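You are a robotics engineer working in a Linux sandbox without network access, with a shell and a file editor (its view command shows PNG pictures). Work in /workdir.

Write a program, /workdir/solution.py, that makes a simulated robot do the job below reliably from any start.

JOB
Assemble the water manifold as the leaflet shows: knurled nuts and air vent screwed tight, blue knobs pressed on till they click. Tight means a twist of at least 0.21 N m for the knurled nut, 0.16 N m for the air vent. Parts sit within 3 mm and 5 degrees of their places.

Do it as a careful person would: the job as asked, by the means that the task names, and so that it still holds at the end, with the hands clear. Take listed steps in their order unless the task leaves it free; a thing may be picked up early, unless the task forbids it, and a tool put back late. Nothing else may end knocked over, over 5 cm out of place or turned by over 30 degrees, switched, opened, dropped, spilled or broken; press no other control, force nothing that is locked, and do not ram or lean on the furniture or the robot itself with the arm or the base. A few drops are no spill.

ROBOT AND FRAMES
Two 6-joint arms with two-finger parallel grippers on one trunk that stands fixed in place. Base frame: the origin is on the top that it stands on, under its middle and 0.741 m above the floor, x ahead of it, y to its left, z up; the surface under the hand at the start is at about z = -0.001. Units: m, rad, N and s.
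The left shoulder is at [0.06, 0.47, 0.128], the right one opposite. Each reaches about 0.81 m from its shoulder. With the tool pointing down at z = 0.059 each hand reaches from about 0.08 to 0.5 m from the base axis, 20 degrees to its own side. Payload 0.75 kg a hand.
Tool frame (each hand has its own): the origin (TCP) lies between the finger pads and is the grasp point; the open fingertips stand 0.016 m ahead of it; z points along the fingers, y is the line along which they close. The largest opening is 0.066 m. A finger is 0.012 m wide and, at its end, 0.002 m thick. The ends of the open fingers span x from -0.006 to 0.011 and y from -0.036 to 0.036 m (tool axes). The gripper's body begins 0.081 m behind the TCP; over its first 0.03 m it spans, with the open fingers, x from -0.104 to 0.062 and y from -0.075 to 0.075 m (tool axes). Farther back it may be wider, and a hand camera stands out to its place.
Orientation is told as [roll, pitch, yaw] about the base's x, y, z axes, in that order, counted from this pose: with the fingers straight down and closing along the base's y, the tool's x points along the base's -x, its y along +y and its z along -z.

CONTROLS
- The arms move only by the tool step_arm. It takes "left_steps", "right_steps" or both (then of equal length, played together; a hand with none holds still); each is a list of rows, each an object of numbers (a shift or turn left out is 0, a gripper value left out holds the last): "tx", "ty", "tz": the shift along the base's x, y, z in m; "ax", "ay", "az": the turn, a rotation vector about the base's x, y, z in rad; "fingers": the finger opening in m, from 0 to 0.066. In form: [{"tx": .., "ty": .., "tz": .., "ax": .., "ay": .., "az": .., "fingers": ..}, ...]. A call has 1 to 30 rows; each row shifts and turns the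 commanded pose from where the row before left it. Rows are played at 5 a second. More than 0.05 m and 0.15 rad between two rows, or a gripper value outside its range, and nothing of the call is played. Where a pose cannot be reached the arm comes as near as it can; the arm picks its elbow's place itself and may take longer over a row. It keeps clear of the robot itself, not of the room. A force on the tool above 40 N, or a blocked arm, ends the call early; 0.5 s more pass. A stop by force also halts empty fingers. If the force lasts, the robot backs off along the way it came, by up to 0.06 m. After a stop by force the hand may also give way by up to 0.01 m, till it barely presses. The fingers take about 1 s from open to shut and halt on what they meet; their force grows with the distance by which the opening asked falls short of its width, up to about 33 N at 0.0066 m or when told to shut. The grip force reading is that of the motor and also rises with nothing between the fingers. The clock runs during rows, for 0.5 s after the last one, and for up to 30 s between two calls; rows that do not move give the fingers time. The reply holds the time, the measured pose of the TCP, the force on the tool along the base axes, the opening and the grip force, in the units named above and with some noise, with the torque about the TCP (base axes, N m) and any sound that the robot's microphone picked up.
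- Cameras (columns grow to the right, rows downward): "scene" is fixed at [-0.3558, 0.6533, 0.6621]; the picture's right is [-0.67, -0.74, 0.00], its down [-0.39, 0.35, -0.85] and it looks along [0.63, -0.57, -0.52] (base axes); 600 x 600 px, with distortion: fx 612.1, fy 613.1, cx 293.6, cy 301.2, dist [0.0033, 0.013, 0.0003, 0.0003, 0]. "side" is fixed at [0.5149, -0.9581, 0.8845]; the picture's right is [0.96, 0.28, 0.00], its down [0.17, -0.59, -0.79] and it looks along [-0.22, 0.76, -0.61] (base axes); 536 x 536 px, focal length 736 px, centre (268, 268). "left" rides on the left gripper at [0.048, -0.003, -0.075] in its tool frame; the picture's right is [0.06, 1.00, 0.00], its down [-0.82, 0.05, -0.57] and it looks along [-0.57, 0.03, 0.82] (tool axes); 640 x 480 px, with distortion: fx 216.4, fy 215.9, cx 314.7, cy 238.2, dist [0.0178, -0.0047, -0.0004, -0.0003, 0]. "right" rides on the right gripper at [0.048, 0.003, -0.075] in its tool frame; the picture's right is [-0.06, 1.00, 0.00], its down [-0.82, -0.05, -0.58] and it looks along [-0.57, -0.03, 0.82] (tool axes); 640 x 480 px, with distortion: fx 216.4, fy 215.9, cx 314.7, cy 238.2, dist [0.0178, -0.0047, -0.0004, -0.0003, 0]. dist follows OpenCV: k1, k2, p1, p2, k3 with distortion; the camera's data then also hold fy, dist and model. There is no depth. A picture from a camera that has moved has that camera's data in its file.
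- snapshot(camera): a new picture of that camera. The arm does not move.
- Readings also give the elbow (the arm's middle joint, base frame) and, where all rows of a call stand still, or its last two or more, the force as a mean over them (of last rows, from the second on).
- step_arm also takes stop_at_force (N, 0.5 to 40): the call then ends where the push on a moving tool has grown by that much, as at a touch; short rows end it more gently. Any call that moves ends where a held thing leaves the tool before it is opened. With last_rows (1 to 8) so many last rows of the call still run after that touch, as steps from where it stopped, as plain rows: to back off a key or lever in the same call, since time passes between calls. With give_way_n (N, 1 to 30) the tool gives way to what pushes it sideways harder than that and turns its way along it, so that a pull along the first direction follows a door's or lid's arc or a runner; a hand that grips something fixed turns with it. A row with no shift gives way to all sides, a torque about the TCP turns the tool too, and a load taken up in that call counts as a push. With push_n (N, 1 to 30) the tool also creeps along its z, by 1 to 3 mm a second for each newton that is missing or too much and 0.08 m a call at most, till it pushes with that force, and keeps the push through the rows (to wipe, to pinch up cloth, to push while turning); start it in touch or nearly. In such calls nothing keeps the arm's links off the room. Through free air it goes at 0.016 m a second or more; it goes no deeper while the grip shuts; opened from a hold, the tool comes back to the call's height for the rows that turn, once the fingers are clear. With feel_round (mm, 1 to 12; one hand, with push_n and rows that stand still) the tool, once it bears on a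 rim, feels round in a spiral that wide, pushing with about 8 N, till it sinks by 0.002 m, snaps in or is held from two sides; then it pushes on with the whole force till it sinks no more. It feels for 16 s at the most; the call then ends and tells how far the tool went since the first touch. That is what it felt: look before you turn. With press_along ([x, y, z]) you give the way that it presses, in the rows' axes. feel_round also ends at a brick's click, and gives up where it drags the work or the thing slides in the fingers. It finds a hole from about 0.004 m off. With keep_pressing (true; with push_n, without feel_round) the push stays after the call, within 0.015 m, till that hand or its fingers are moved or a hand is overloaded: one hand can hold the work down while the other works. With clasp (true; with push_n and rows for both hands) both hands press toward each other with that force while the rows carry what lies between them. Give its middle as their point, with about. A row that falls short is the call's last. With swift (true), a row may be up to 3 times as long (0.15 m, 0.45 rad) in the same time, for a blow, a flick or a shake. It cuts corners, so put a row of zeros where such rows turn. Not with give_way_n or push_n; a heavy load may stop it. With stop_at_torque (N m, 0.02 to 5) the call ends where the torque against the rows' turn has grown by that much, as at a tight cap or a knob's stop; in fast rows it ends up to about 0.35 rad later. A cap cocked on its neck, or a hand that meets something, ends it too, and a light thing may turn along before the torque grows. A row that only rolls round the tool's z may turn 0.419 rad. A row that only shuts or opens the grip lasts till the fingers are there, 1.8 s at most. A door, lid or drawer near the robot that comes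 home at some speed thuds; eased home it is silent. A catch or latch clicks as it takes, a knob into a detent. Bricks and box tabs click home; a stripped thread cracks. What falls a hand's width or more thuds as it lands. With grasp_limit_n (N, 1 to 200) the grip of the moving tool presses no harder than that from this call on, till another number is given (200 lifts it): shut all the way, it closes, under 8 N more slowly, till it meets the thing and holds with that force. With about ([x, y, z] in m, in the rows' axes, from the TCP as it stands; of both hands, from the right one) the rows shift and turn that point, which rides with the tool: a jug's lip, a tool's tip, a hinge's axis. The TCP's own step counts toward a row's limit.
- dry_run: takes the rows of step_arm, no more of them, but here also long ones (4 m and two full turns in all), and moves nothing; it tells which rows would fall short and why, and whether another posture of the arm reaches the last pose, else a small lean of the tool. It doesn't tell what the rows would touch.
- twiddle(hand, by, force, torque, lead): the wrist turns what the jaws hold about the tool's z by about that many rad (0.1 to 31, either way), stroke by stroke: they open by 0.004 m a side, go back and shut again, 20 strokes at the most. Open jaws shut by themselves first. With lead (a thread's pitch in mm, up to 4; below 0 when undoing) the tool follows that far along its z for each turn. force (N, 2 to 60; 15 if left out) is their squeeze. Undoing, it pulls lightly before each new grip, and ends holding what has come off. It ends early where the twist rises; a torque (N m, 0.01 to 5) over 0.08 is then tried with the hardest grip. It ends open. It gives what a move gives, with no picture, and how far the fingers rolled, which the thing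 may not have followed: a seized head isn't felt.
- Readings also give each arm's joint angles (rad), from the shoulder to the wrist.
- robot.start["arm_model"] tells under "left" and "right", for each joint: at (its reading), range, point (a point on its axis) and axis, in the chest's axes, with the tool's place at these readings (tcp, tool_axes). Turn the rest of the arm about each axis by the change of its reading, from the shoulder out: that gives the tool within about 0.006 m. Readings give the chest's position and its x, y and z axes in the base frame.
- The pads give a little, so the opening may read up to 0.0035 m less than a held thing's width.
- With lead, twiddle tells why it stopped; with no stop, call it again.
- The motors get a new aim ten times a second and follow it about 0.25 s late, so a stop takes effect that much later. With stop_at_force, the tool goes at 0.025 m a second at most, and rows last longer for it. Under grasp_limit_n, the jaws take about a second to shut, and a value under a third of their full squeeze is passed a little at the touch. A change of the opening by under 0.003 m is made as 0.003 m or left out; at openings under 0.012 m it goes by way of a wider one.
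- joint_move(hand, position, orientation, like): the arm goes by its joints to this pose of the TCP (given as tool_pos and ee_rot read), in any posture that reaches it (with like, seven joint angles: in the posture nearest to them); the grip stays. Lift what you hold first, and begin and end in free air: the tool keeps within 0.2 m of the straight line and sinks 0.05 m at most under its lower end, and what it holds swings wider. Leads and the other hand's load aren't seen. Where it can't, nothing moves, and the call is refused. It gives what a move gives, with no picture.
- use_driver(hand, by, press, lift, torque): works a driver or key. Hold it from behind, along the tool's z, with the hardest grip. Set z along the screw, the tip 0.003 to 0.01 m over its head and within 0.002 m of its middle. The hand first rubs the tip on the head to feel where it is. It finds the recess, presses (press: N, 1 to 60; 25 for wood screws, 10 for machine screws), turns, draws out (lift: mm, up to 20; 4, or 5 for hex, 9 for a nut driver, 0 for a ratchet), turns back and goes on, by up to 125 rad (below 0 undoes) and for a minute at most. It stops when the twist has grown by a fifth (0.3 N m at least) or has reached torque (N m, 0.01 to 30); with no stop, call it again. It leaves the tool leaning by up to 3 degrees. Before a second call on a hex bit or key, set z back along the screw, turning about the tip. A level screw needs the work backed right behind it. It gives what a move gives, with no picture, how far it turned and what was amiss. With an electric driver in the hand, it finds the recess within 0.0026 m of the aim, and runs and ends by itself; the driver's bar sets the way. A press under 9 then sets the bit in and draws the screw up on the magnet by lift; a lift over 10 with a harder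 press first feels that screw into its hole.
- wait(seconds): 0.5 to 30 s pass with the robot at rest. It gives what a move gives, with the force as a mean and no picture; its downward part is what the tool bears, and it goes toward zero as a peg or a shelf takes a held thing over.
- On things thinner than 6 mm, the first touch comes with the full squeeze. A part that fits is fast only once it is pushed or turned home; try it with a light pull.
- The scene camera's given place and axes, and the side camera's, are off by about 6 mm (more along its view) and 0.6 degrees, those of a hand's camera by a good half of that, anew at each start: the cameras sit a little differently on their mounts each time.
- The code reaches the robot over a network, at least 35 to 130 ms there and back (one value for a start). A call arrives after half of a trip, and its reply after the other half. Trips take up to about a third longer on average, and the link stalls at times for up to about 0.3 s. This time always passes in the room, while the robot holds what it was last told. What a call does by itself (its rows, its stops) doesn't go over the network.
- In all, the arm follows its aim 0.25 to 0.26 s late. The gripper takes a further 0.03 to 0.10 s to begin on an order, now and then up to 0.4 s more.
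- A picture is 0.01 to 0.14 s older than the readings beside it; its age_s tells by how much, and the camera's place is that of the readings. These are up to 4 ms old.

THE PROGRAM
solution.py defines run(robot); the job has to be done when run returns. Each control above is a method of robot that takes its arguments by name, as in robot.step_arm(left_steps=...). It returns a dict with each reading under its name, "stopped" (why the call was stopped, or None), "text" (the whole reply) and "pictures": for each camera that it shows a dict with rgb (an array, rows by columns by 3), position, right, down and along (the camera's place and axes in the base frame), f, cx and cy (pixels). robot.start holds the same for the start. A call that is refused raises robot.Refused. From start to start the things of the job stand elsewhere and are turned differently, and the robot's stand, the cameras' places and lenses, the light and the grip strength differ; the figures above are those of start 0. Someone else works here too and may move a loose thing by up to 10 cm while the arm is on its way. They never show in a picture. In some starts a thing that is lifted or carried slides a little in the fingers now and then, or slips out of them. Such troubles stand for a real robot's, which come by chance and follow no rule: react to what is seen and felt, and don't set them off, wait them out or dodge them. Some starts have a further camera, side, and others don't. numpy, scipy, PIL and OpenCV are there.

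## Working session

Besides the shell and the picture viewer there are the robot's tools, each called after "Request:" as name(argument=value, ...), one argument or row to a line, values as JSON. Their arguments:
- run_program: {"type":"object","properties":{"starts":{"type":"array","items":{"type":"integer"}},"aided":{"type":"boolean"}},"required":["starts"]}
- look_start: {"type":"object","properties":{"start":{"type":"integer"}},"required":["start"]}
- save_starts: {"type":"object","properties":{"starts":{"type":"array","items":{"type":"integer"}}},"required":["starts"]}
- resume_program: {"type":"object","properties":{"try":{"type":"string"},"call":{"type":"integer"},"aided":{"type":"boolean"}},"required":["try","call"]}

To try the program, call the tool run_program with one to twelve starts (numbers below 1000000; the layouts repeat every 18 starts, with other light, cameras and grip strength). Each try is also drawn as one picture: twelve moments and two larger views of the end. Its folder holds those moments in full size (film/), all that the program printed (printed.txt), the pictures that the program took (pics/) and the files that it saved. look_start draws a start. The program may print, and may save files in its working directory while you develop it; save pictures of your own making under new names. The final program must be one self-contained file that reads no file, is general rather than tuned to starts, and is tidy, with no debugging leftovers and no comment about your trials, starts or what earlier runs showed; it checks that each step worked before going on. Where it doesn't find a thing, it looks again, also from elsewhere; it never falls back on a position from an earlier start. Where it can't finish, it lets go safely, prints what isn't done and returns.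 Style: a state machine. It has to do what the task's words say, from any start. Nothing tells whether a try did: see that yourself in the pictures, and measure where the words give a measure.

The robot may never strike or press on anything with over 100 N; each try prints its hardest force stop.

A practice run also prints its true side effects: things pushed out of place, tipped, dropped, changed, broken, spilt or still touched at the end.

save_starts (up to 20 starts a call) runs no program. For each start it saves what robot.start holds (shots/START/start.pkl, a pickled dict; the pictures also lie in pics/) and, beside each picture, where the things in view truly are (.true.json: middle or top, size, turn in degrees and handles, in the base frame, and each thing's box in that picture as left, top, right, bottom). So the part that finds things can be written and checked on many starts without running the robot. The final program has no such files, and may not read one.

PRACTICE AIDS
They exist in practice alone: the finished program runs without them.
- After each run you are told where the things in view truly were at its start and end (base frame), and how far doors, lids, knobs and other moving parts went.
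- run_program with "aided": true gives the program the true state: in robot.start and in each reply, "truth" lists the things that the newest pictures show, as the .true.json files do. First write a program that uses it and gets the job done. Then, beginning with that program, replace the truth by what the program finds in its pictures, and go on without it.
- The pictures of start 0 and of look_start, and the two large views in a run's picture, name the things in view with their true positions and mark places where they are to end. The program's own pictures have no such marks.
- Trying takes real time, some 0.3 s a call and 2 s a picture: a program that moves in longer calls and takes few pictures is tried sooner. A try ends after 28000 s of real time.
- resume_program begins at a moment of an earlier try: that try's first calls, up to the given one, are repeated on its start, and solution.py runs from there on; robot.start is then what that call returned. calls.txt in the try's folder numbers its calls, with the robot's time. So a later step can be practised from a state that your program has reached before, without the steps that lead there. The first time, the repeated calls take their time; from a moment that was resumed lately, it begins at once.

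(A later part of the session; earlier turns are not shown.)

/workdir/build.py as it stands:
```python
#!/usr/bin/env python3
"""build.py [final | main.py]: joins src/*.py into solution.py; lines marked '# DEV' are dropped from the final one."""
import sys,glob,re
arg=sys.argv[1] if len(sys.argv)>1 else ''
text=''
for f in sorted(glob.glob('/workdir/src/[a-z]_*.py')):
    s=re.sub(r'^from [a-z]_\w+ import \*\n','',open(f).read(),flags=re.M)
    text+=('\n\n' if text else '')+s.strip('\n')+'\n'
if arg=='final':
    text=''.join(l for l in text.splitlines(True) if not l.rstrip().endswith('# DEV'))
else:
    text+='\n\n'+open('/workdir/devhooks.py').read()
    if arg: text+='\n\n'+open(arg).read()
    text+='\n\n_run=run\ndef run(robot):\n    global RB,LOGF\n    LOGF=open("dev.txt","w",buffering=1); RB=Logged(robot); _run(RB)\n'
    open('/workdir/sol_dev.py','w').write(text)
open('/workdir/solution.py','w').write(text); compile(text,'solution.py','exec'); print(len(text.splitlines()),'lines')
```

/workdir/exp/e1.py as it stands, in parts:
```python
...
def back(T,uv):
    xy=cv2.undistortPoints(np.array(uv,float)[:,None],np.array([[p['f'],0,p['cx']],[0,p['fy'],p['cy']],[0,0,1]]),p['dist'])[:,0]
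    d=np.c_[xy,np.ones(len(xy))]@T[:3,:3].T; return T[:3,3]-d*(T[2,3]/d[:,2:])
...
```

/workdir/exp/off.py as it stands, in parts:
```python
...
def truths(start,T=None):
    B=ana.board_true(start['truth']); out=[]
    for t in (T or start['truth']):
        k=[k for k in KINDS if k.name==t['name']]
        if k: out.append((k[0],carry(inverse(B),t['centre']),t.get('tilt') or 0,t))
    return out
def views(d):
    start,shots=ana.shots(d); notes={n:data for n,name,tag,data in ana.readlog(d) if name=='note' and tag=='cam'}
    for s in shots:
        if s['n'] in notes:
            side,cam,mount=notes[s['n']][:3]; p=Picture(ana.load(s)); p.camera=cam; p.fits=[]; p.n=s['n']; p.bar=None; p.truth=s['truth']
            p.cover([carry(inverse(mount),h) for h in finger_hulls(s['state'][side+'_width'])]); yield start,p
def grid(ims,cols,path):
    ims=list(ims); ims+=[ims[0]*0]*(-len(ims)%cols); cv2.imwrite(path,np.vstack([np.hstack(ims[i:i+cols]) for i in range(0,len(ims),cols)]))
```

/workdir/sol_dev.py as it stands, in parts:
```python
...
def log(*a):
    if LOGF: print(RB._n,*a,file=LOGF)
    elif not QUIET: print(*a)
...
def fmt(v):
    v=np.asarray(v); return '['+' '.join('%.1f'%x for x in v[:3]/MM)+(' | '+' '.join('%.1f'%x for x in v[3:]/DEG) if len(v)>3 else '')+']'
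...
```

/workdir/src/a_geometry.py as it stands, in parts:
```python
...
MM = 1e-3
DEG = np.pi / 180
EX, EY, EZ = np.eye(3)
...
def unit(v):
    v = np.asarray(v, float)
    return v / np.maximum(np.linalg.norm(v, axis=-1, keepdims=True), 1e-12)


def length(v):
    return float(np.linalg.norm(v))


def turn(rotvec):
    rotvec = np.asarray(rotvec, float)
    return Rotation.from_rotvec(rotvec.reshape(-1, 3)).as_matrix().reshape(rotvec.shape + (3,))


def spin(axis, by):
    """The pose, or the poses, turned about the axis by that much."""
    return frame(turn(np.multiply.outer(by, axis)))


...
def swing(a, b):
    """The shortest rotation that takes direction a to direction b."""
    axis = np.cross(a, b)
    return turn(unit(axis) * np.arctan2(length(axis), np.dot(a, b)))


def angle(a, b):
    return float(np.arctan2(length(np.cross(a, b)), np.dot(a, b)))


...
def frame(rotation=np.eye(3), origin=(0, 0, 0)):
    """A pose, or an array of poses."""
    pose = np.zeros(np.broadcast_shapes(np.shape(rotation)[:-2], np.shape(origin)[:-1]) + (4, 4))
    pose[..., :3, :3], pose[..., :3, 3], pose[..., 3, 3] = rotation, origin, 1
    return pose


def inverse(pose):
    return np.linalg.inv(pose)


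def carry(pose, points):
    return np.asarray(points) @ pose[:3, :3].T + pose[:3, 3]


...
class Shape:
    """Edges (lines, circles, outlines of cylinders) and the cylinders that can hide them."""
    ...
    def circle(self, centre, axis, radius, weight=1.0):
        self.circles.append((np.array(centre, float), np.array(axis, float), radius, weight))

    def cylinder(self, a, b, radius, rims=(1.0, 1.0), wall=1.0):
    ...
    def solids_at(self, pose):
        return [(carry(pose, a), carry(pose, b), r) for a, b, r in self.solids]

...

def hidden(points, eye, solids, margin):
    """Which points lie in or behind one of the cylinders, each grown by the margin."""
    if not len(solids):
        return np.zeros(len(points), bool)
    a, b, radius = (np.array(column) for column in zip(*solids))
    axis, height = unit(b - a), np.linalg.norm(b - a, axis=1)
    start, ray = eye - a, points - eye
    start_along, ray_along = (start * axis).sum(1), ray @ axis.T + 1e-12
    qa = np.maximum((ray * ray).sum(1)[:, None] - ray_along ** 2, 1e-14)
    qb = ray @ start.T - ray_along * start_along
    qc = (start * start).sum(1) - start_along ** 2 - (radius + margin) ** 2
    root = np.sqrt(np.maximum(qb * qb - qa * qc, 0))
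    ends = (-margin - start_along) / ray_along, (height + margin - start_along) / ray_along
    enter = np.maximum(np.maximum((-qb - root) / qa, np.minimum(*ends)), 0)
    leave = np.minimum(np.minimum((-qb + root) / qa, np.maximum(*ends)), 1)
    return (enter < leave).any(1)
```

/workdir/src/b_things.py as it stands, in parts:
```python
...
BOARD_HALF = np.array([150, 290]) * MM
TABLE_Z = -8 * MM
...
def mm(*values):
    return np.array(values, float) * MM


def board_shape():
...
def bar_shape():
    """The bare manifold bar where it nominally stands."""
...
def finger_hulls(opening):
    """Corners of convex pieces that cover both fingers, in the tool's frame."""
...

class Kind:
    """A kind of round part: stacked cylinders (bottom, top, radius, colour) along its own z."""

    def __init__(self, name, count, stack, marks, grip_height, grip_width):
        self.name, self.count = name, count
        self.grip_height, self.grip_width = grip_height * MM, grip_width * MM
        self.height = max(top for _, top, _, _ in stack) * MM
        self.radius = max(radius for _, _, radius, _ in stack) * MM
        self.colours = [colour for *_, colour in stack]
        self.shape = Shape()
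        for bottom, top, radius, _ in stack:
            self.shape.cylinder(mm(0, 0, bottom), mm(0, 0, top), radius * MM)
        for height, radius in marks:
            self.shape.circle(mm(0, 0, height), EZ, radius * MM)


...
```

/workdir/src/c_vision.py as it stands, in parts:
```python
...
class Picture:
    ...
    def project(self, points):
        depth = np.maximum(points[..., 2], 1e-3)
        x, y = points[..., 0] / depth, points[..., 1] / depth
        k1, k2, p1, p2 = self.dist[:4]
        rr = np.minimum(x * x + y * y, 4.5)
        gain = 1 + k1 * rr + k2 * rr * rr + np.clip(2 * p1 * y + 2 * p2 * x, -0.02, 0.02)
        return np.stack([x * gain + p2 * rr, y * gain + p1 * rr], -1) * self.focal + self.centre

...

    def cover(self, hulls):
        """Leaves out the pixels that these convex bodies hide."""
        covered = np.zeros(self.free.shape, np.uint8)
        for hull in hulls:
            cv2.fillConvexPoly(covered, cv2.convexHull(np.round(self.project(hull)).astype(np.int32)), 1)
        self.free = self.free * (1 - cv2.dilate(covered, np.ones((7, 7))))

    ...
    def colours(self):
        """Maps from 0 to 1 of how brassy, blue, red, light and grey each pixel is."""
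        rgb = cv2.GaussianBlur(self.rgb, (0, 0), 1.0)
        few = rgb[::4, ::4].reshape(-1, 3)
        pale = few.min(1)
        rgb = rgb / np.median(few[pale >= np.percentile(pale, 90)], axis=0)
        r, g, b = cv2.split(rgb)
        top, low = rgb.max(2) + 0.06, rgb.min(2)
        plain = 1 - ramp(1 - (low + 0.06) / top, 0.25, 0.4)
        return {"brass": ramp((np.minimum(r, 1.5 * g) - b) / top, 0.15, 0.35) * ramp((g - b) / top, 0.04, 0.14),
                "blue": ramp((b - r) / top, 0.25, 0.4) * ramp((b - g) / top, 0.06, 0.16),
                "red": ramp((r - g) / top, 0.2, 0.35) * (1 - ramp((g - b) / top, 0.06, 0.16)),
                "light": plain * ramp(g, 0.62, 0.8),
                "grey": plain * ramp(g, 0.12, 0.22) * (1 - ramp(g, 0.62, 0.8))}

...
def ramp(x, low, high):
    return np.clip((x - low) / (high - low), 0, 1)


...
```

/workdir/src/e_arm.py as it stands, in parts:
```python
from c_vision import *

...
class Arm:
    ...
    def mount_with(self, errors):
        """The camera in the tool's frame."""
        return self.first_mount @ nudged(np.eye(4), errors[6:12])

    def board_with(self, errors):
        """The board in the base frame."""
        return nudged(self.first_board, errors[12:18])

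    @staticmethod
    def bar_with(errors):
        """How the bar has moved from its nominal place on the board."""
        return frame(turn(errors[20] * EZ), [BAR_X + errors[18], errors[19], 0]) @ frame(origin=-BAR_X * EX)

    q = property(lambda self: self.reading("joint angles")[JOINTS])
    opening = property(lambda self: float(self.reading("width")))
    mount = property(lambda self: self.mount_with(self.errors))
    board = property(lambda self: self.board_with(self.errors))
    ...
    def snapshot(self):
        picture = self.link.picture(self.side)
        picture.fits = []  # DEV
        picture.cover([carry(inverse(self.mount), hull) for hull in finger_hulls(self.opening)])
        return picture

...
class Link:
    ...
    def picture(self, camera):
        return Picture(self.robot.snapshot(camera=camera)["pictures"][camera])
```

View /workdir/v/a.png

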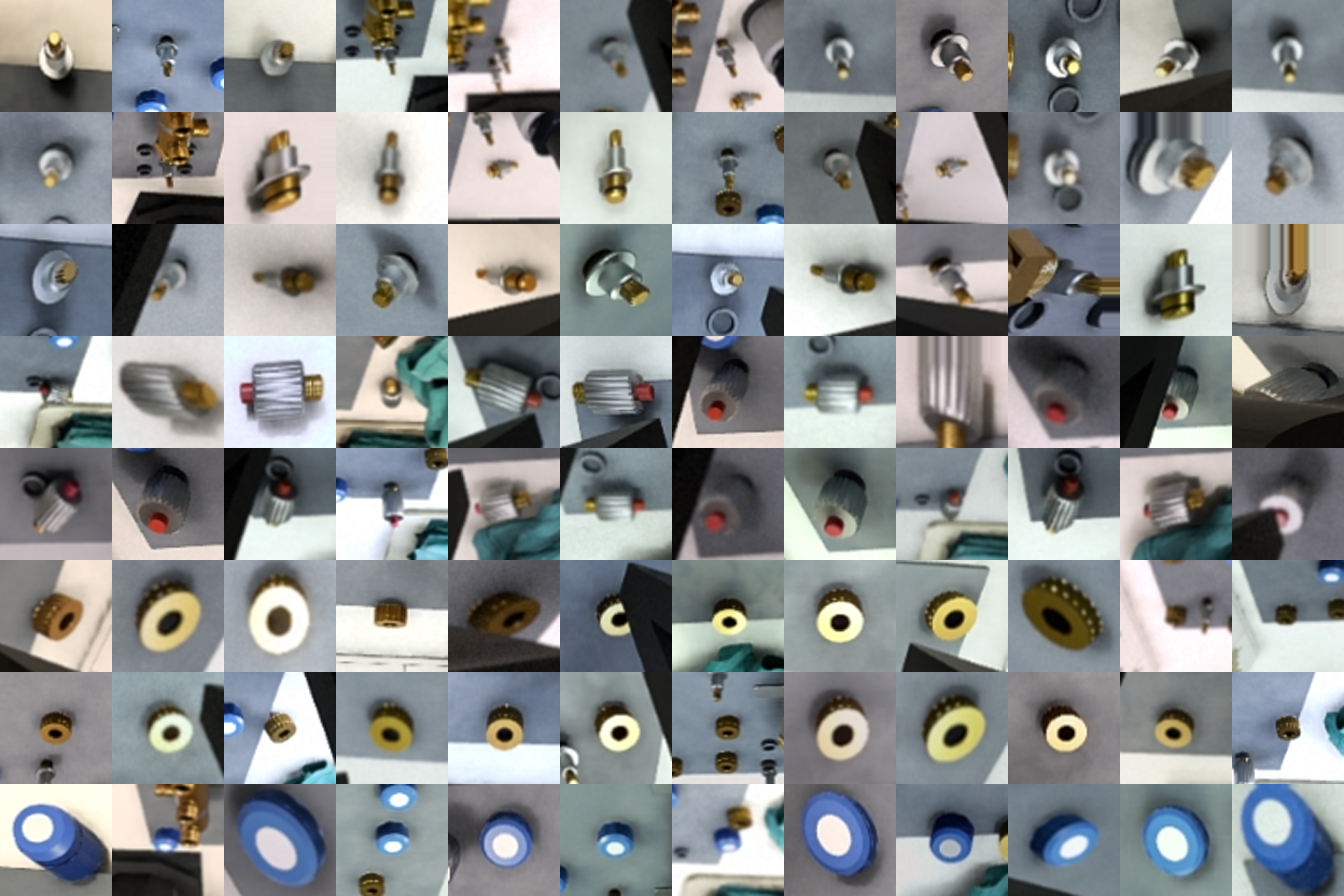

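```bash
cd /workdir && python3 - <<'E'
p='src/b_things.py'; s=open(p).read()
a=s.index('class Kind:')
s=s[:a]+'''COLOURS = ["brass", "steel", "blue", "red", "white", "dark"]


class Kind:
    """A kind of round part. Its frame sits in its middle, with z along its axis.

    It is a stack of cylinders (bottom, top, radius, colour) with discs (height, radius, colour) on their
    ends, in mm above its foot, and it can rest on a flat top at the given tilts.
    """

    def __init__(self, name, stack, discs, tilts):
        self.name, self.tilts = name, np.array(tilts) * DEG
        self.height, self.radius = stack[-1][1] * MM, max(radius for _, _, radius, _ in stack) * MM
        self.shape, self.patches, rings = Shape(), [], []
        for bottom, top, radius, colour in stack:
            self.shape.cylinder(self.at(bottom), self.at(top), radius * MM)
            self.patches.append((colour, self.at((bottom + top) / 2)[2]))
            rings += [(radius, z, 0, COLOURS.index(colour)) for z in np.arange(bottom + 0.5, top)]
            for z, up in ((bottom, -1), (top, 1)):
                rings += [(r, z, up, COLOURS.index(next((c for h, edge, c in discs if h == z and r < edge), colour)))
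                          for r in np.arange(0.5, radius)]
        for height, radius, _ in discs:
            self.shape.circle(self.at(height), EZ, radius * MM)
        self.rings = np.array(rings)

    def at(self, height):
        return (height * MM - self.height / 2) * EZ

    @cached_property
    def skin(self):
        """Points of the surface with their normals, areas and colours."""
        radius, z, up, colour = np.repeat(self.rings, 48, axis=0).T
        t = np.arange(len(z)) * 2 * np.pi / 48
        normals = np.c_[np.cos(t) * (up == 0), np.sin(t) * (up == 0), up]
        points = np.c_[radius * np.cos(t), radius * np.sin(t), z] * MM + self.at(0)
        return points, normals, radius * 2 * np.pi / 48, colour.astype(int)

    @cached_property
    def looks(self):
        """For views 5 degrees apart: even samples of what shows, their colours, and its area in square mm."""
        points, normals, areas, colours = self.skin
        picks, totals = [], []
        for eye in turn(np.outer(np.arange(0, 181, 5) * DEG, EY)) @ EZ:
            showing = np.cumsum(areas * np.maximum(normals @ eye, 0) * ~hidden(points, eye, self.shape.solids, -1e-4))
            picks.append(np.searchsorted(showing, (np.arange(200) + 0.5) / 200 * showing[-1]))
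            totals.append(showing[-1])
        return points[np.array(picks)], colours[np.array(picks)], np.array(totals)

    def rest(self, middles, axes):
        """The middles, raised or lowered till the part touches the board or the table."""
        points = middles[:, None] + self.skin[0][::11] @ frames_along(axes, -EZ).transpose(0, 2, 1)
        return middles + np.outer((ground(points) - points[..., 2]).max(1), EZ)


def beyond_board(points):
    """How far outside the board's edge the points lie, negative on the board."""
    return np.maximum(abs(points[..., 0]) - BOARD_HALF[0], abs(points[..., 1]) - BOARD_HALF[1])


def ground(points):
    return np.where(beyond_board(points) > 0, TABLE_Z, 0)


BOARD, BAR = board_shape(), bar_shape()
INSERT = Kind("valve insert", [(0, 13, 6.8, "brass"), (13, 16, 10.8, "steel"), (16, 32, 6, "steel"),
                               (32, 46, 3.9, "brass")], [], [0, 104])
NUT = Kind("knurled nut", [(0, 16, 15.5, "brass")], [(16, 6.7, "dark"), (0, 11.3, "dark")], [0, 90, 180])
VENT = Kind("air vent", [(0, 12, 7, "brass"), (12, 45, 14.7, "steel"), (45, 53, 5, "red")], [], [0, 90])
KNOB = Kind("valve knob", [(0, 16, 18.3, "blue"), (16, 19, 15.5, "blue")], [(19, 9, "white")], [0, 90, 180])
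KINDS = [INSERT, NUT, VENT, KNOB]
'''
open(p,'w').write(s)
p='src/a_geometry.py'; s=open(p).read()
s=s.replace('''def inverse(pose):''','''def frames_along(axes, hints):
    """Rotations whose z is the axis and whose x leans toward the hint."""
    y = unit(np.cross(axes, hints + np.array([1e-6, 2e-6, 0])))
    return np.stack([np.cross(y, axes), y, axes + 0 * y], -1)


def inverse(pose):''')
s=s.replace('''def hidden(''','''def hull_of(solid, margin=0.0):
    """Points on both rims of a cylinder that is grown by the margin."""
    a, b, radius = solid
    axis, t = unit(b - a), np.arange(16) * np.pi / 8
    rim = (radius + margin) * np.c_[np.cos(t), np.sin(t)] @ frames_along(axis, EX)[:, :2].T
    return np.vstack([a - margin * axis + rim, b + margin * axis + rim])


def hidden(''')
open(p,'w').write(s)
p='src/c_vision.py'; s=open(p).read()
a=s.index('    def cover('); b=s.index('    @staticmethod')
s=s[:a]+'''    def outside(self, hulls, margin):
        """A map that is 0 where these convex bodies show, or within that many pixels, and 1 elsewhere."""
        covered = np.zeros(self.free.shape, np.uint8)
        for hull in hulls:
            if hull[:, 2].min() > 0:
                cv2.fillConvexPoly(covered, cv2.convexHull(np.round(self.project(hull)).astype(np.int32)), 1)
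        return np.float32(1) - cv2.dilate(covered, np.ones((2 * margin + 1,) * 2))

'''+s[b:]
s=s.replace('''        pale = few.min(1)
        rgb = rgb / np.median(few[pale >= np.percentile(pale, 90)], axis=0)
''','''        middling = np.vstack([few[(few.min(1) > 0.15) & (few.max(1) < 0.97)], np.ones(3, np.float32)])
        rgb = rgb / np.median(middling / middling[:, 1:2], axis=0) / np.float32(np.percentile(few[:, 1], 95))
''')
open(p,'w').write(s)
p='src/e_arm.py'; s=open(p).read()
s=s.replace("picture.cover([carry(inverse(self.mount), hull) for hull in finger_hulls(self.opening)])","picture.free = picture.outside([carry(inverse(self.mount), hull) for hull in finger_hulls(self.opening)], 3)")
open(p,'w').write(s)
p='exp/off.py'; s=open(p).read()
s=s.replace("p.cover([carry(inverse(mount),h) for h in finger_hulls(s['state'][side+'_width'])])","p.free=p.outside([carry(inverse(mount),h) for h in finger_hulls(s['state'][side+'_width'])],3)")
open(p,'w').write(s)
E
cat > src/d_parts.py <<'E'
from c_vision import *


# ---------------------------------------------------------------- finding loose parts

class Part:
    """A part at a place in the board's frame."""

    def __init__(self, kind, middle, axis=EZ):
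        self.kind, self.middle, self.axis = kind, np.array(middle), np.array(axis)
        self.pose = frame(swing(EZ, axis), middle)
        self.solids = kind.shape.solids_at(self.pose)
        self.tilt = angle(EZ, axis)


class View:
    """A picture in which parts are sought; what is known already is blanked out."""

    def __init__(self, picture, known):
        self.picture, self.eye, self.back = picture, picture.camera[:3, 3], inverse(picture.camera)
        self.open = np.pad(picture.free[2:-2, 2:-2], 2)
        self.blank(known, 2.5 * MM)
        grey = picture.smooth.mean(2) + 0.03
        around = cv2.medianBlur(np.uint8(grey * 240), 101) / np.float32(240)
        lighter, rough = np.log(grey / around), abs(np.log(grey / cv2.GaussianBlur(grey, (0, 0), 2)))
        odd = np.maximum(ramp(abs(lighter + 0.1), 0.2, 0.45), ramp(cv2.blur(rough, (3, 3)), 0.025, 0.07))
        brass, blue, red = (picture.colours[name] for name in ("brass", "blue", "red"))
        plain, dark = 1 - np.maximum(np.maximum(brass, blue), red), ramp(-lighter, 0.4, 0.9)
        white = np.maximum(ramp(lighter, 0.15, 0.35), picture.colours["light"])
        suits = {"brass": brass + plain * np.maximum(0.4 * odd, 0.6 * np.maximum(dark, white * odd)),
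                 "steel": plain * (0.42 + 0.4 * odd), "blue": blue + 0.3 * plain * odd, "red": 2 * red - 0.5,
                 "white": plain * (0.4 + 0.6 * white), "dark": np.maximum(dark * (1 - blue), 0.5 * brass)}
        self.suits = 2 * np.stack([suits[name] for name in COLOURS], -1) - 1

    def blank(self, solids, margin):
        self.open = self.open * self.picture.outside([carry(self.back, hull_of(solid, margin)) for solid in solids], 1)

    def pixels(self, points):
        pixels = np.clip(self.picture.project(carry(self.back, points)) + 0.5, 0, np.array(self.open.shape[::-1]) - 1)
        return pixels[..., 1].astype(int), pixels[..., 0].astype(int)

    def likeness(self, kind, middles, axes):
        """For each pose: the area that looks right less the area that looks wrong, the area that shows, the whole."""
        points, colours, areas = kind.looks
        toward = unit(self.eye - middles)
        look = np.round(np.arccos(np.clip((toward * axes).sum(1), -1, 1)) / (5 * DEG)).astype(int)
        rows, columns = self.pixels(middles[:, None] + points[look] @ frames_along(axes, toward).transpose(0, 2, 1))
        shows = self.open[rows, columns]
        return areas[look] * [(self.suits[rows, columns, colours[look]] * shows).mean(1), shows.mean(1), 1 + 0 * look]

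    def spots(self, colour):
        """The rays through the patches of a colour, each with the patch's size in square mm."""
        mask = np.uint8(self.picture.colours[colour] * self.open > 0.5)
        _, _, stats, middles = cv2.connectedComponentsWithStats(mask)
        rays = self.picture.rays(middles[1:])
        for count, local, ray in zip(stats[1:, 4], rays, rays @ self.back[:3, :3]):
            if ray[2] < -0.45 * length(ray) and count > 5:
                yield count * (self.eye[2] / ray[2] / self.picture.focal[0]) ** 2 / length(local), ray

    def point_on(self, ray, heights):
        return self.eye + np.multiply.outer((heights - self.eye[2]) / ray[2], ray)


def likeness(views, kind, middles, axes):
    """The same over several views, of which the near ones count more."""
    return sum(view.likeness(kind, middles, axes) * (0.25 / length(view.eye - middles[0])) ** 2 for view in views)


def resting_axes(kind, point):
    """The ways a part can rest near the point, also tipped over the board's edge."""
    axes = np.array([spin(EZ, heading)[:3, :3] @ turn(tilt * EY) @ EZ for tilt in kind.tilts
                     for heading in np.arange(24 if np.sin(tilt) > 0.1 else 1) * 15 * DEG])
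    if abs(beyond_board(point) - 8 * MM) > max(kind.height, 25 * MM):
        return axes
    outward = np.eye(3)[(abs(point[:2]) - BOARD_HALF).argmax()] * np.sign(point)
    tips = (0, 16, 23, 31) if kind.height < 2 * kind.radius else (0, 17)
    return np.vstack([axes @ turn(np.cross(EZ, outward) * tip * DEG).T for tip in tips])


def climb(views, kind, middles, axes):
    """The likeliest pose near the given ones, as a part, with its likeness."""
    random = np.random.default_rng(0)
    for spread in (6, 3, 1.5, 0.7):
        best = np.argsort(-likeness(views, kind, middles, axes)[0])[np.arange(120) % min(len(axes), 6)]
        steps = random.normal(0, spread, (120, 3)) * (np.arange(120) >= 6)[:, None]
        axes = np.einsum("nij,nj->ni", turn(steps * EZ * 2 * DEG), axes[best])
        middles = kind.rest(middles[best] + steps * MM, axes)
    scores = likeness(views, kind, middles, axes)
    best = scores[0].argmax()
    return Part(kind, middles[best], axes[best]), scores[:, best]


def explain(views, view, colour, ray):
    """The part that best explains a patch of colour, with its likeness."""
    point, found = view.point_on(ray, 10 * MM), []
    views = [other for other in views if other is view or other.likeness(KNOB, point[None], EZ[None])[1] > 0]
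    for kind in KINDS:
        for stance in kind.tilts:
            axes = resting_axes(kind, point)
            axes = axes[abs(np.arccos(np.clip(axes[:, 2], -1, 1)) - stance) < 40 * DEG]
            middles = []
            for height in [height for patch, height in kind.patches if patch == colour]:
                middle = np.tile(point, (len(axes), 1))
                for _ in range(2):
                    middle = view.point_on(ray, (kind.rest(middle, axes) + height * axes)[:, 2]) - height * axes
                middles.append(middle)
            if middles:
                axes = np.tile(axes, (len(middles), 1))
                found.append(climb(views, kind, kind.rest(np.vstack(middles), axes), axes))
    found.sort(key=lambda f: -f[1][0])  # DEV
    found[0][0].rival = found[1][1][0] / max(found[0][1][0], 1), found[1][0].kind.name, round(found[1][0].tilt / DEG)  # DEV
    return max(found, key=lambda pair: pair[1][0])


def on_bench(point):
    """Whether loose parts can lie there; the leaflet stands behind the board's left half."""
    return beyond_board(point) < 130 * MM and point[0] < (195 if point[1] > -50 * MM else 240) * MM


def find_parts(views, where=on_bench):
    """The parts that the views show, each blanked out as it is found."""
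    parts = []
    for colour in ("red", "blue", "brass"):
        spots = sorted(((size, ray, view) for view in views for size, ray in view.spots(colour)), key=lambda s: -s[0])
        for size, ray, view in spots:
            point = view.point_on(ray, 15 * MM)
            if 15 < size < 2500 and where(point) and view.open[view.pixels(point)]:
                part, (right, shows, whole) = explain(views, view, colour, ray)
                part.info = "%s %d q %.2f shows %.2f rival %.2f %s %d" % (colour, size, right / max(shows, 1), shows / whole, *part.rival)  # DEV
                if right > 0.3 * shows:
                    parts.append(part)
                    for other in views:
                        other.blank(part.solids, 2 * MM)
                else: log("   no", part.kind.name, fmt(part.middle), part.info)  # DEV
    return parts
E
sed -i 's/^from c_vision import \*/from d_parts import */' src/e_arm.py
cat > exp/t3.py <<'E'
from off import *
import glob,time
sol_dev.QUIET='-v' not in sys.argv; Q=[]
for d in [a for a in sys.argv[1:] if a[0]!='-']:
    V=list(views(d)); start=V[0][0]; t=time.time(); W=[View(p,BAR.solids) for _,p in V]; t1=time.time()-t
    P=find_parts(W); T=truths(start); print(d,len(P),'t %.1f %.1f'%(t1,time.time()-t)); used=set()
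    for p in P:
        i=int(np.argmin([length(p.middle-c[1]) for c in T])); k,c,tilt,_=T[i]; ok=k is p.kind and length(c-p.middle)<.004 and abs(tilt-p.tilt/DEG)<12
        if k is p.kind and length(c-p.middle)<.02: used.add(i)
        if not ok or '-v' in sys.argv: print('  ','ok ' if ok else 'BAD',p.kind.name,fmt(p.middle),'%d'%(p.tilt/DEG),'|',k.name[-4:],tilt,fmt(p.middle-c),p.info)
        if ok: Q.append((k.name,float(p.info.split()[3]),p.rival[0],length(c-p.middle)/MM))
    for i in set(range(len(T)))-used: print('   MISS',T[i][0].name,fmt(T[i][1]),T[i][2])
for k in KINDS: print(k.name,np.percentile([q[1:] for q in Q if q[0]==k.name] or [[0]*3],[0,10,50,90,100],axis=0).T.round(2).tolist())
E
python3 build.py exp/s1.py; cd exp; OMP_NUM_THREADS=1 python3 t3.py -v ../runs/016_start29 | head -50
```

```text
1010 lines
../runs/016_start29 0 t 0.4 0.4
   MISS valve insert [-88.8 240.6 22.0] 0
   MISS valve insert [-216.3 211.8 1.0] 104
   MISS valve insert [-162.6 80.9 14.0] 0
   MISS valve insert [147.0 111.5 22.0] 0
   MISS knurled nut [36.1 236.4 8.0] 0
   MISS valve knob [-118.5 -254.0 9.0] 0
   MISS knurled nut [154.8 -67.7 6.0] 31
   MISS valve knob [0.9 -234.1 9.0] 0
   MISS knurled nut [155.3 247.3 5.0] 26
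   MISS valve knob [45.0 -169.8 9.0] 0
   MISS knurled nut [89.7 -19.6 8.0] 0
   MISS valve knob [25.3 16.6 9.0] 0
   MISS air vent [193.4 -210.4 7.0] 90
valve insert [[0.0, 0.0, 0.0, 0.0, 0.0], [0.0, 0.0, 0.0, 0.0, 0.0], [0.0, 0.0, 0.0, 0.0, 0.0]]
knurled nut [[0.0, 0.0, 0.0, 0.0, 0.0], [0.0, 0.0, 0.0, 0.0, 0.0], [0.0, 0.0, 0.0, 0.0, 0.0]]
air vent [[0.0, 0.0, 0.0, 0.0, 0.0], [0.0, 0.0, 0.0, 0.0, 0.0], [0.0, 0.0, 0.0, 0.0, 0.0]]
valve knob [[0.0, 0.0, 0.0, 0.0, 0.0], [0.0, 0.0, 0.0, 0.0, 0.0], [0.0, 0.0, 0.0, 0.0, 0.0]]
```

```bash
cd /workdir && sed -i 's|self.picture.focal\[0\]) \*\* 2 / length(local)|self.picture.focal[0] / MM) ** 2 / length(local)|' src/d_parts.py && python3 build.py exp/s1.py; cd exp; OMP_NUM_THREADS=1 python3 t3.py -v ../runs/016_start29 | head -50;  OMP_NUM_THREADS=1 python3 t3.py ../runs/016_start* | head -70
```

```text
1010 lines
   no air vent [-101.9 258.8 18.7] brass 129 q 0.24 shows 0.91 rival 0.92 air vent 0
   no air vent [-162.3 67.6 8.3] brass 111 q 0.30 shows 0.76 rival 0.63 valve insert 0
   no air vent [-100.7 258.9 18.7] brass 107 q 0.24 shows 0.90 rival 0.91 air vent 0
   no air vent [-89.3 238.7 26.5] brass 55 q 0.27 shows 0.79 rival 0.98 valve insert 0
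../runs/016_start29 15 t 0.4 4.2
   BAD air vent [171.4 -246.7 7.0] 89 | vent 90 [-22.0 -36.3 -0.0] red 97 q 0.51 shows 0.80 rival 0.93 air vent 17
   ok  valve knob [24.9 16.7 9.5] 0 | knob 0 [-0.4 0.2 0.5] blue 1138 q 0.91 shows 0.59 rival 0.75 valve knob 180
   ok  valve knob [-1.0 -233.4 9.5] 0 | knob 0 [-2.0 0.6 0.5] blue 1105 q 0.92 shows 0.75 rival 0.78 valve knob 180
   ok  valve knob [-120.2 -253.0 9.5] 0 | knob 0 [-1.8 1.0 0.5] blue 1090 q 0.93 shows 0.84 rival 0.70 valve knob 180
   ok  valve knob [44.3 -170.2 9.5] 0 | knob 0 [-0.7 -0.4 0.5] blue 1077 q 0.87 shows 0.92 rival 0.72 valve knob 180
   ok  knurled nut [37.6 237.4 8.0] 0 |  nut 0 [1.5 1.0 -0.0] brass 902 q 0.69 shows 0.81 rival 0.68 knurled nut 180
   ok  knurled nut [89.2 -20.3 8.0] 0 |  nut 0 [-0.4 -0.8 0.0] brass 890 q 0.68 shows 0.89 rival 0.72 knurled nut 180
   ok  knurled nut [156.8 246.9 5.3] 23 |  nut 26 [1.5 -0.4 0.3] brass 815 q 0.85 shows 0.94 rival 0.92 knurled nut 149
   BAD air vent [175.5 -85.8 6.7] 89 |  nut 31 [20.7 -18.1 0.7] brass 699 q 0.59 shows 0.83 rival 0.88 knurled nut 31
   BAD air vent [203.3 -208.8 6.7] 89 | vent 90 [9.9 1.6 -0.3] brass 292 q 0.57 shows 1.00 rival 0.58 air vent 17
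   ok  valve insert [-217.4 213.0 1.1] 104 | sert 104 [-1.0 1.2 0.1] brass 278 q 0.66 shows 1.00 rival 0.80 air vent 90
   BAD air vent [164.9 130.3 8.9] 89 | sert 0 [17.9 18.8 -13.1] brass 132 q 0.30 shows 0.96 rival 0.85 valve insert 0
   BAD air vent [-169.7 53.6 6.7] 89 | sert 0 [-7.1 -27.3 -7.3] brass 66 q 0.33 shows 0.67 rival 0.77 air vent 0
   BAD air vent [-160.7 96.8 8.9] 89 | sert 0 [1.9 15.9 -5.1] brass 48 q 0.33 shows 0.67 rival 0.62 valve insert 0
   BAD air vent [149.0 53.4 15.0] 94 | sert 0 [2.0 -58.0 -7.0] brass 43 q 0.35 shows 0.91 rival 0.59 air vent 0
   MISS valve insert [-88.8 240.6 22.0] 0
   MISS valve insert [-162.6 80.9 14.0] 0
   MISS valve insert [147.0 111.5 22.0] 0
   MISS knurled nut [154.8 -67.7 6.0] 31
valve insert [[0.66, 0.66, 0.66, 0.66, 0.66], [0.8, 0.8, 0.8, 0.8, 0.8], [1.55, 1.55, 1.55, 1.55, 1.55]]
knurled nut [[0.68, 0.68, 0.69, 0.82, 0.85], [0.68, 0.69, 0.72, 0.88, 0.92], [0.88, 1.02, 1.57, 1.74, 1.79]]
air vent [[0.0, 0.0, 0.0, 0.0, 0.0], [0.0, 0.0, 0.0, 0.0, 0.0], [0.0, 0.0, 0.0, 0.0, 0.0]]
valve knob [[0.87, 0.88, 0.92, 0.93, 0.93], [0.7, 0.71, 0.74, 0.77, 0.78], [0.68, 0.76, 1.52, 2.11, 2.12]]
../runs/016_start18 13 t 0.4 5.4
   BAD air vent [-166.7 -203.5 11.1] 106 | vent 108 [-0.9 -4.6 0.1] red 33 q 0.51 shows 0.68 rival 0.24 air vent 17
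   BAD valve knob [230.3 -152.8 1.5] 180 |  nut 0 [109.0 -131.1 -6.5] blue 20 q 0.31 shows 0.86 rival 0.72 valve knob 90
   MISS valve insert [-57.2 250.4 23.0] 0
../runs/016_start20 13 t 0.4 3.2
../runs/016_start21 14 t 0.4 3.1
   BAD air vent [151.0 -211.3 14.7] 89 | vent 90 [25.2 19.6 -0.3] red 146 q 0.63 shows 0.77 rival -0.01 air vent 0
   BAD air vent [140.6 -250.2 17.4] 106 | vent 90 [14.9 -19.3 2.4] brass 204 q 0.46 shows 0.79 rival 0.61 air vent 0
   MISS air vent [125.8 -230.9 15.0] 90
../runs/016_start23 14 t 0.4 3.2
   BAD air vent [151.4 -177.1 14.7] 89 |  nut 0 [16.4 -26.1 6.7] brass 914 q 0.59 shows 0.78 rival 0.99 knurled nut 0
   BAD air vent [172.2 -381.4 6.7] 89 | vent 0 [88.2 -135.4 -19.3] brass 38 q 0.40 shows 0.98 rival 0.67 air vent 0
   MISS knurled nut [135.0 -151.0 8.0] 0
../runs/016_start24 13 t 0.4 3.7
   BAD air vent [155.6 148.6 13.0] 98 | sert 0 [15.2 55.4 -10.0] brass 109 q 0.38 shows 1.00 rival 0.61 valve insert 0
   BAD air vent [162.6 64.6 9.5] 94 | sert 0 [22.3 -28.6 -13.5] brass 53 q 0.33 shows 1.00 rival 0.63 valve insert 0
   BAD air vent [172.8 107.8 7.3] 85 | sert 0 [32.5 14.6 -15.7] brass 51 q 0.31 shows 0.70 rival 0.52 valve insert 0
   MISS valve insert [-63.9 262.4 23.0] 0
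   MISS valve insert [-63.6 185.3 23.0] 0
   MISS valve insert [140.3 93.2 23.0] 0
../runs/016_start28 13 t 0.3 2.8
../runs/016_start29 15 t 0.4 4.1
   BAD air vent [171.4 -246.7 7.0] 89 | vent 90 [-22.0 -36.3 -0.0] red 97 q 0.51 shows 0.80 rival 0.93 air vent 17
   BAD air vent [175.5 -85.8 6.7] 89 |  nut 31 [20.7 -18.1 0.7] brass 699 q 0.59 shows 0.83 rival 0.88 knurled nut 31
   BAD air vent [203.3 -208.8 6.7] 89 | vent 90 [9.9 1.6 -0.3] brass 292 q 0.57 shows 1.00 rival 0.58 air vent 17
   BAD air vent [164.9 130.3 8.9] 89 | sert 0 [17.9 18.8 -13.1] brass 132 q 0.30 shows 0.96 rival 0.85 valve insert 0
   BAD air vent [-169.7 53.6 6.7] 89 | sert 0 [-7.1 -27.3 -7.3] brass 66 q 0.33 shows 0.67 rival 0.77 air vent 0
   BAD air vent [-160.7 96.8 8.9] 89 | sert 0 [1.9 15.9 -5.1] brass 48 q 0.33 shows 0.67 rival 0.62 valve insert 0
   BAD air vent [149.0 53.4 15.0] 94 | sert 0 [2.0 -58.0 -7.0] brass 43 q 0.35 shows 0.91 rival 0.59 air vent 0
   MISS valve insert [-88.8 240.6 22.0] 0
   MISS valve insert [-162.6 80.9 14.0] 0
   MISS valve insert [147.0 111.5 22.0] 0
   MISS knurled nut [154.8 -67.7 6.0] 31
../runs/016_start30 13 t 0.4 3.4
   BAD air vent [-39.5 294.4 14.7] 89 | sert 0 [-0.6 39.7 -8.3] brass 121 q 0.36 shows 0.91 rival 0.67 valve insert 0
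   MISS valve insert [-38.9 254.7 23.0] 0
../runs/016_start31 12 t 0.4 3.7
   BAD air vent [-93.8 228.0 26.5] 0 | sert 0 [0.2 -1.0 4.5] brass 101 q 0.31 shows 0.56 rival 0.79 air vent 90
   MISS valve insert [-72.0 186.0 22.0] 0
   MISS valve insert [-94.0 229.0 22.0] 0
../runs/016_start32 13 t 0.4 4.0
   BAD air vent [84.2 -233.1 14.7] 89 | vent 90 [-11.4 -9.4 -0.3] red 220 q 0.45 shows 0.90 rival 0.18 air vent 0
   BAD air vent [155.8 -228.7 14.7] 89 | vent 90 [60.2 -5.0 -0.3] brass 46 q 0.44 shows 0.79 rival 0.68 air vent 17
   MISS valve insert [-46.0 235.7 23.0] 0
valve insert [[0.37, 0.45, 0.52, 0.66, 0.71], [0.12, 0.25, 0.75, 0.98, 0.99], [0.13, 0.72, 1.28, 2.3, 2.47]]
knurled nut [[0.48, 0.67, 0.82, 0.89, 0.93], [0.66, 0.69, 0.79, 0.93, 0.98], [0.17, 0.42, 1.08, 2.29, 3.24]]
air vent [[0.4, 0.47, 0.58, 0.6, 0.61], [0.31, 0.32, 0.54, 0.81, 0.82], [0.54, 0.87, 2.13, 2.94, 3.16]]
valve knob [[0.66, 0.71, 0.84, 0.92, 0.95], [0.57, 0.61, 0.69, 0.75, 0.83], [0.55, 0.64, 0.95, 1.86, 2.12]]
```

```bash
cd /workdir/exp && cat > t4.py <<'E'
from off import *
ims=[]
for d,k in ((29,6),(21,6),(24,1)):
    p=list(views('../runs/016_start%d'%d))[k][1]; v=View(p,BAR.solids)
    ims.append((p.rgb[:300,60:580,::-1]*255).astype(np.uint8))
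    for c in (0,1): ims.append(cv2.cvtColor(np.clip((v.suits[:300,60:580,c]*v.open[:300,60:580]+1)*127,0,255).astype(np.uint8),8))
grid(ims,3,'../v/a.png')
E
OMP_NUM_THREADS=1 python3 t4.py
```

```text
(no output)
```

View /workdir/v/a.png

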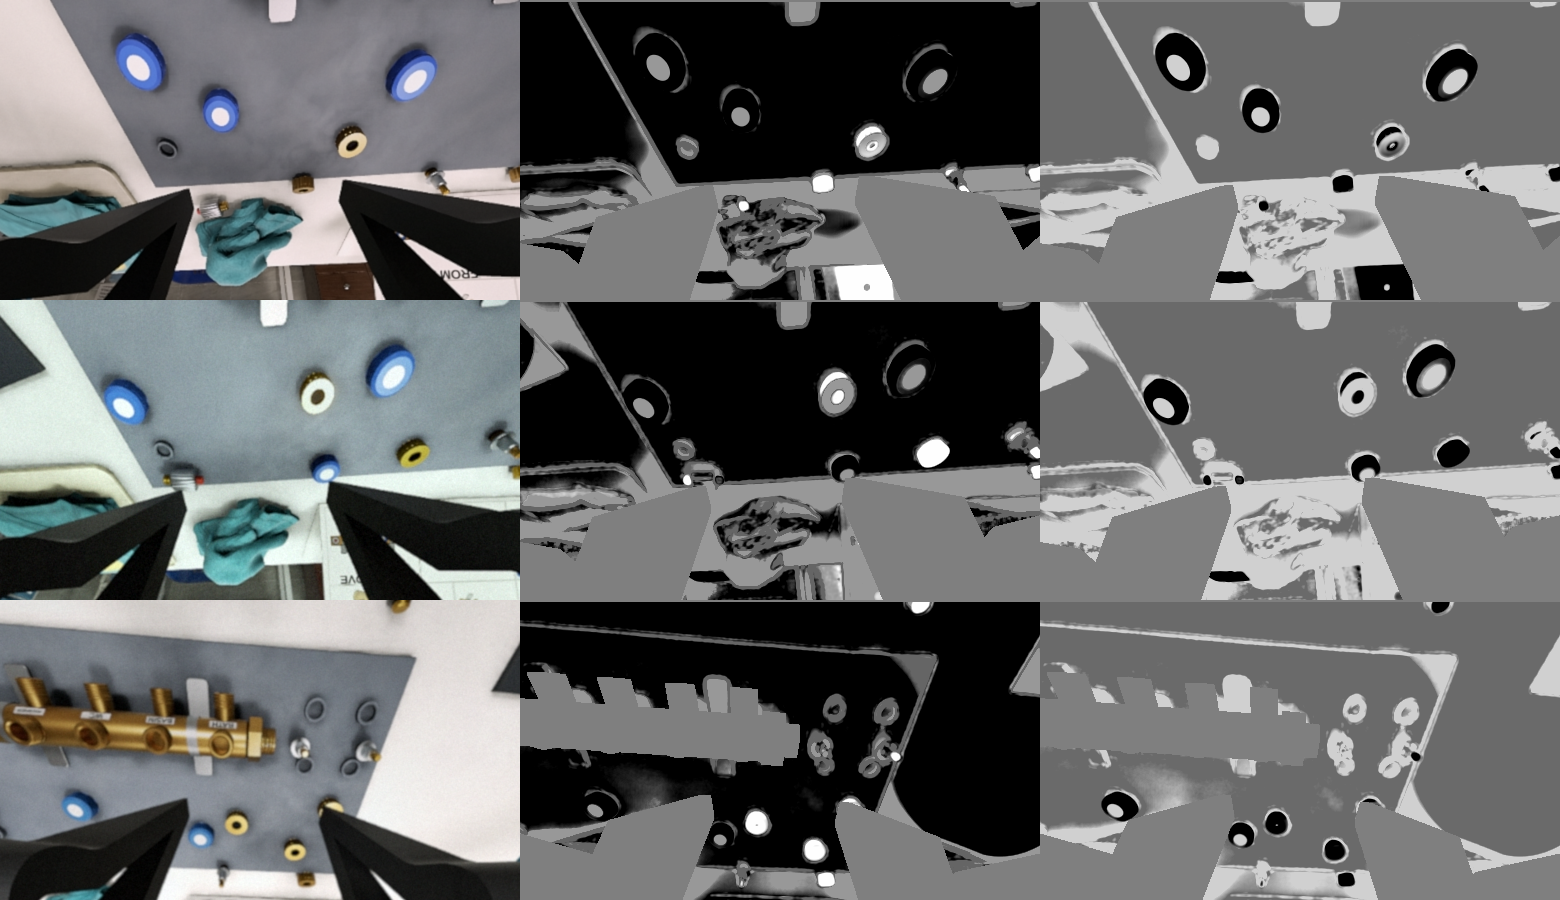

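```bash
cd /workdir && python3 - <<'E'
p='src/d_parts.py'; s=open(p).read()
a=s.index('        grey = picture.smooth'); b=s.index('    def blank')
s=s[:a]+'''        lighter = self.against_ground()
        rough = cv2.blur(abs(lighter - cv2.GaussianBlur(lighter, (0, 0), 2)), (3, 3))
        odd = np.maximum(ramp(abs(lighter + 0.1), 0.2, 0.45), ramp(rough, 0.025, 0.07))
        brass, blue, red, plain = (picture.colours[name] for name in ("brass", "blue", "red", "plain"))
        dark, glare = ramp(-lighter, 0.4, 0.9), ramp(lighter, 0.15, 0.35)
        suits = {"brass": brass + (1 - np.maximum(brass, blue)) * np.maximum(0.3 * odd, 0.6 * glare + 0.5 * dark),
                 "steel": plain * (0.4 + 0.35 * odd), "blue": blue + 0.3 * plain * odd, "red": 2 * red - 0.5,
                 "white": plain * (0.4 + 0.6 * np.maximum(glare, picture.colours["light"])),
                 "dark": np.maximum(dark * (1 - blue), 0.5 * brass)}
        self.suits = 2 * np.stack([suits[name] for name in COLOURS], -1) - 1

    def against_ground(self):
        """How much lighter each pixel is than the board or the table behind it, as a logarithm."""
        height, width = self.open.shape
        rays = self.picture.rays(np.stack(np.meshgrid(np.arange(3.5, width, 8), np.arange(3.5, height, 8)), -1))
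        rays = cv2.resize(np.float32(rays @ self.back[:3, :3]), (width, height))
        beyond = beyond_board(self.eye + rays * self.eye[2] / np.maximum(-rays[..., 2:], 1e-3))
        grey = np.log(self.picture.smooth.mean(2) + 0.03)
        lighter = np.zeros_like(grey)
        for region in (beyond < 0, beyond >= 0):
            near = region & (self.open > 0) & (beyond < 40 * MM)
            if near.any():
                step = grey - np.median(grey[near][::7])
                usual = np.float32(region & (abs(step) < 0.35)) * self.open
                lighter += region * (step - cv2.blur(step * usual, (81, 81)) / (cv2.blur(usual, (81, 81)) + 0.01))
        return lighter

'''+s[b:]
s=s.replace('''        return areas[look] * [(self.suits[rows, columns, colours[look]] * shows).mean(1), shows.mean(1), 1 + 0 * look]''',
'''        suits = self.suits[rows, columns, colours[look]] * shows
        patches = np.array([(suits * (colours[look] == COLOURS.index(name))).mean(1) for name in ("brass", "red")])
        return areas[look] * [suits.mean(1) + 2 * np.minimum(patches, 0).sum(0), shows.mean(1), 1 + 0 * look]''')
s=s.replace('''        self.shape, self.patches, rings = Shape(), [], []''','''        self.shape, rings = Shape(), []
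        self.cue, self.cue_heights = cue, [self.at((a + b) / 2)[2] for a, b, _, colour in stack if colour == cue]''')
s=s.replace("for kind in KINDS:\n        for stance","for kind in (kind for kind in KINDS if kind.cue == colour):\n        for stance")
s=s.replace("for height in [height for patch, height in kind.patches if patch == colour]:","for height in kind.cue_heights:")
s=s.replace('''            if middles:
                axes = np.tile(axes, (len(middles), 1))
                found.append(climb(views, kind, kind.rest(np.vstack(middles), axes), axes))''','''            axes = np.tile(axes, (len(middles), 1))
            found.append(climb(views, kind, kind.rest(np.vstack(middles), axes), axes))''')
s=s.replace("right > 0.3 * shows","right > 0.15 * shows")
open(p,'w').write(s)
p='src/b_things.py'; s=open(p).read()
s=s.replace('''        self.shape, self.patches, rings = Shape(), [], []''','''        self.shape, rings = Shape(), []
        self.cue, self.cue_heights = cue, [self.at((a + b) / 2)[2] for a, b, _, colour in stack if colour == cue]''')
s=s.replace("            self.patches.append((colour, self.at((bottom + top) / 2)[2]))\n","")
s=s.replace("def __init__(self, name, stack, discs, tilts):","def __init__(self, name, cue, stack, discs, tilts):")
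s=s.replace("and it can rest on a flat top at the given tilts.","and it can rest on a flat top at the given tilts. It is sought by its cue colour.")
s=s[:s.index('INSERT = Kind(')]+'''INSERT = Kind("valve insert", "brass",
              [(0, 13, 6.8, "brass"), (13, 16, 10.8, "steel"), (16, 32, 6, "steel"), (32, 46, 3.9, "brass")], [], [0, 104])
NUT = Kind("knurled nut", "brass", [(0, 16, 15.5, "brass")], [(16, 6.7, "dark"), (0, 11.3, "dark")], [0, 90, 180])
VENT = Kind("air vent", "red", [(0, 12, 7, "brass"), (12, 45, 14.7, "steel"), (45, 53, 5, "red")], [], [0, 90])
KNOB = Kind("valve knob", "blue", [(0, 16, 18.3, "blue"), (16, 19, 15.5, "blue")], [(19, 9, "white")], [0, 90, 180])
KINDS = [INSERT, NUT, VENT, KNOB]
'''
open(p,'w').write(s)
p='src/c_vision.py'; s=open(p).read()
s=s.replace('''                "light": plain''','''                "plain": plain, "light": plain''').replace("how brassy, blue, red, light and grey","how brassy, blue, red, colourless, light and grey")
open(p,'w').write(s)
E
python3 build.py exp/s1.py; cd exp; OMP_NUM_THREADS=1 python3 t3.py ../runs/016_start* | head -70
```

```text
1026 lines
../runs/016_start18 13 t 0.5 4.7
../runs/016_start20 13 t 0.5 2.7
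../runs/016_start21 13 t 0.4 2.5
../runs/016_start23 14 t 0.4 2.9
   BAD knurled nut [167.7 -399.6 0.0] 180 | vent 0 [83.7 -153.6 -26.0] brass 38 q 0.20 shows 1.00 rival 0.67 knurled nut 90
../runs/016_start24 13 t 0.4 2.4
../runs/016_start28 13 t 0.4 2.5
../runs/016_start29 13 t 0.4 2.5
../runs/016_start30 13 t 0.4 2.7
../runs/016_start31 13 t 0.4 2.5
   BAD valve insert [-91.2 232.7 23.0] 0 | sert 0 [2.8 3.7 1.0] brass 107 q 0.40 shows 0.72 rival 0.08 valve insert 120
../runs/016_start32 13 t 0.4 2.8
valve insert [[0.28, 0.32, 0.4, 0.6, 0.67], [-2.21, -1.54, -0.28, 0.12, 0.34], [0.17, 0.51, 1.58, 2.39, 2.92]]
knurled nut [[0.47, 0.65, 0.79, 0.87, 0.92], [0.65, 0.69, 0.78, 0.93, 0.96], [0.24, 0.54, 1.02, 2.12, 3.38]]
air vent [[0.33, 0.33, 0.46, 0.53, 0.53], [-1.97, -0.98, -0.29, 0.08, 0.17], [0.52, 1.21, 1.65, 2.74, 3.61]]
valve knob [[0.65, 0.72, 0.84, 0.92, 0.95], [0.57, 0.61, 0.69, 0.74, 0.82], [0.55, 0.69, 0.99, 1.79, 2.12]]
```

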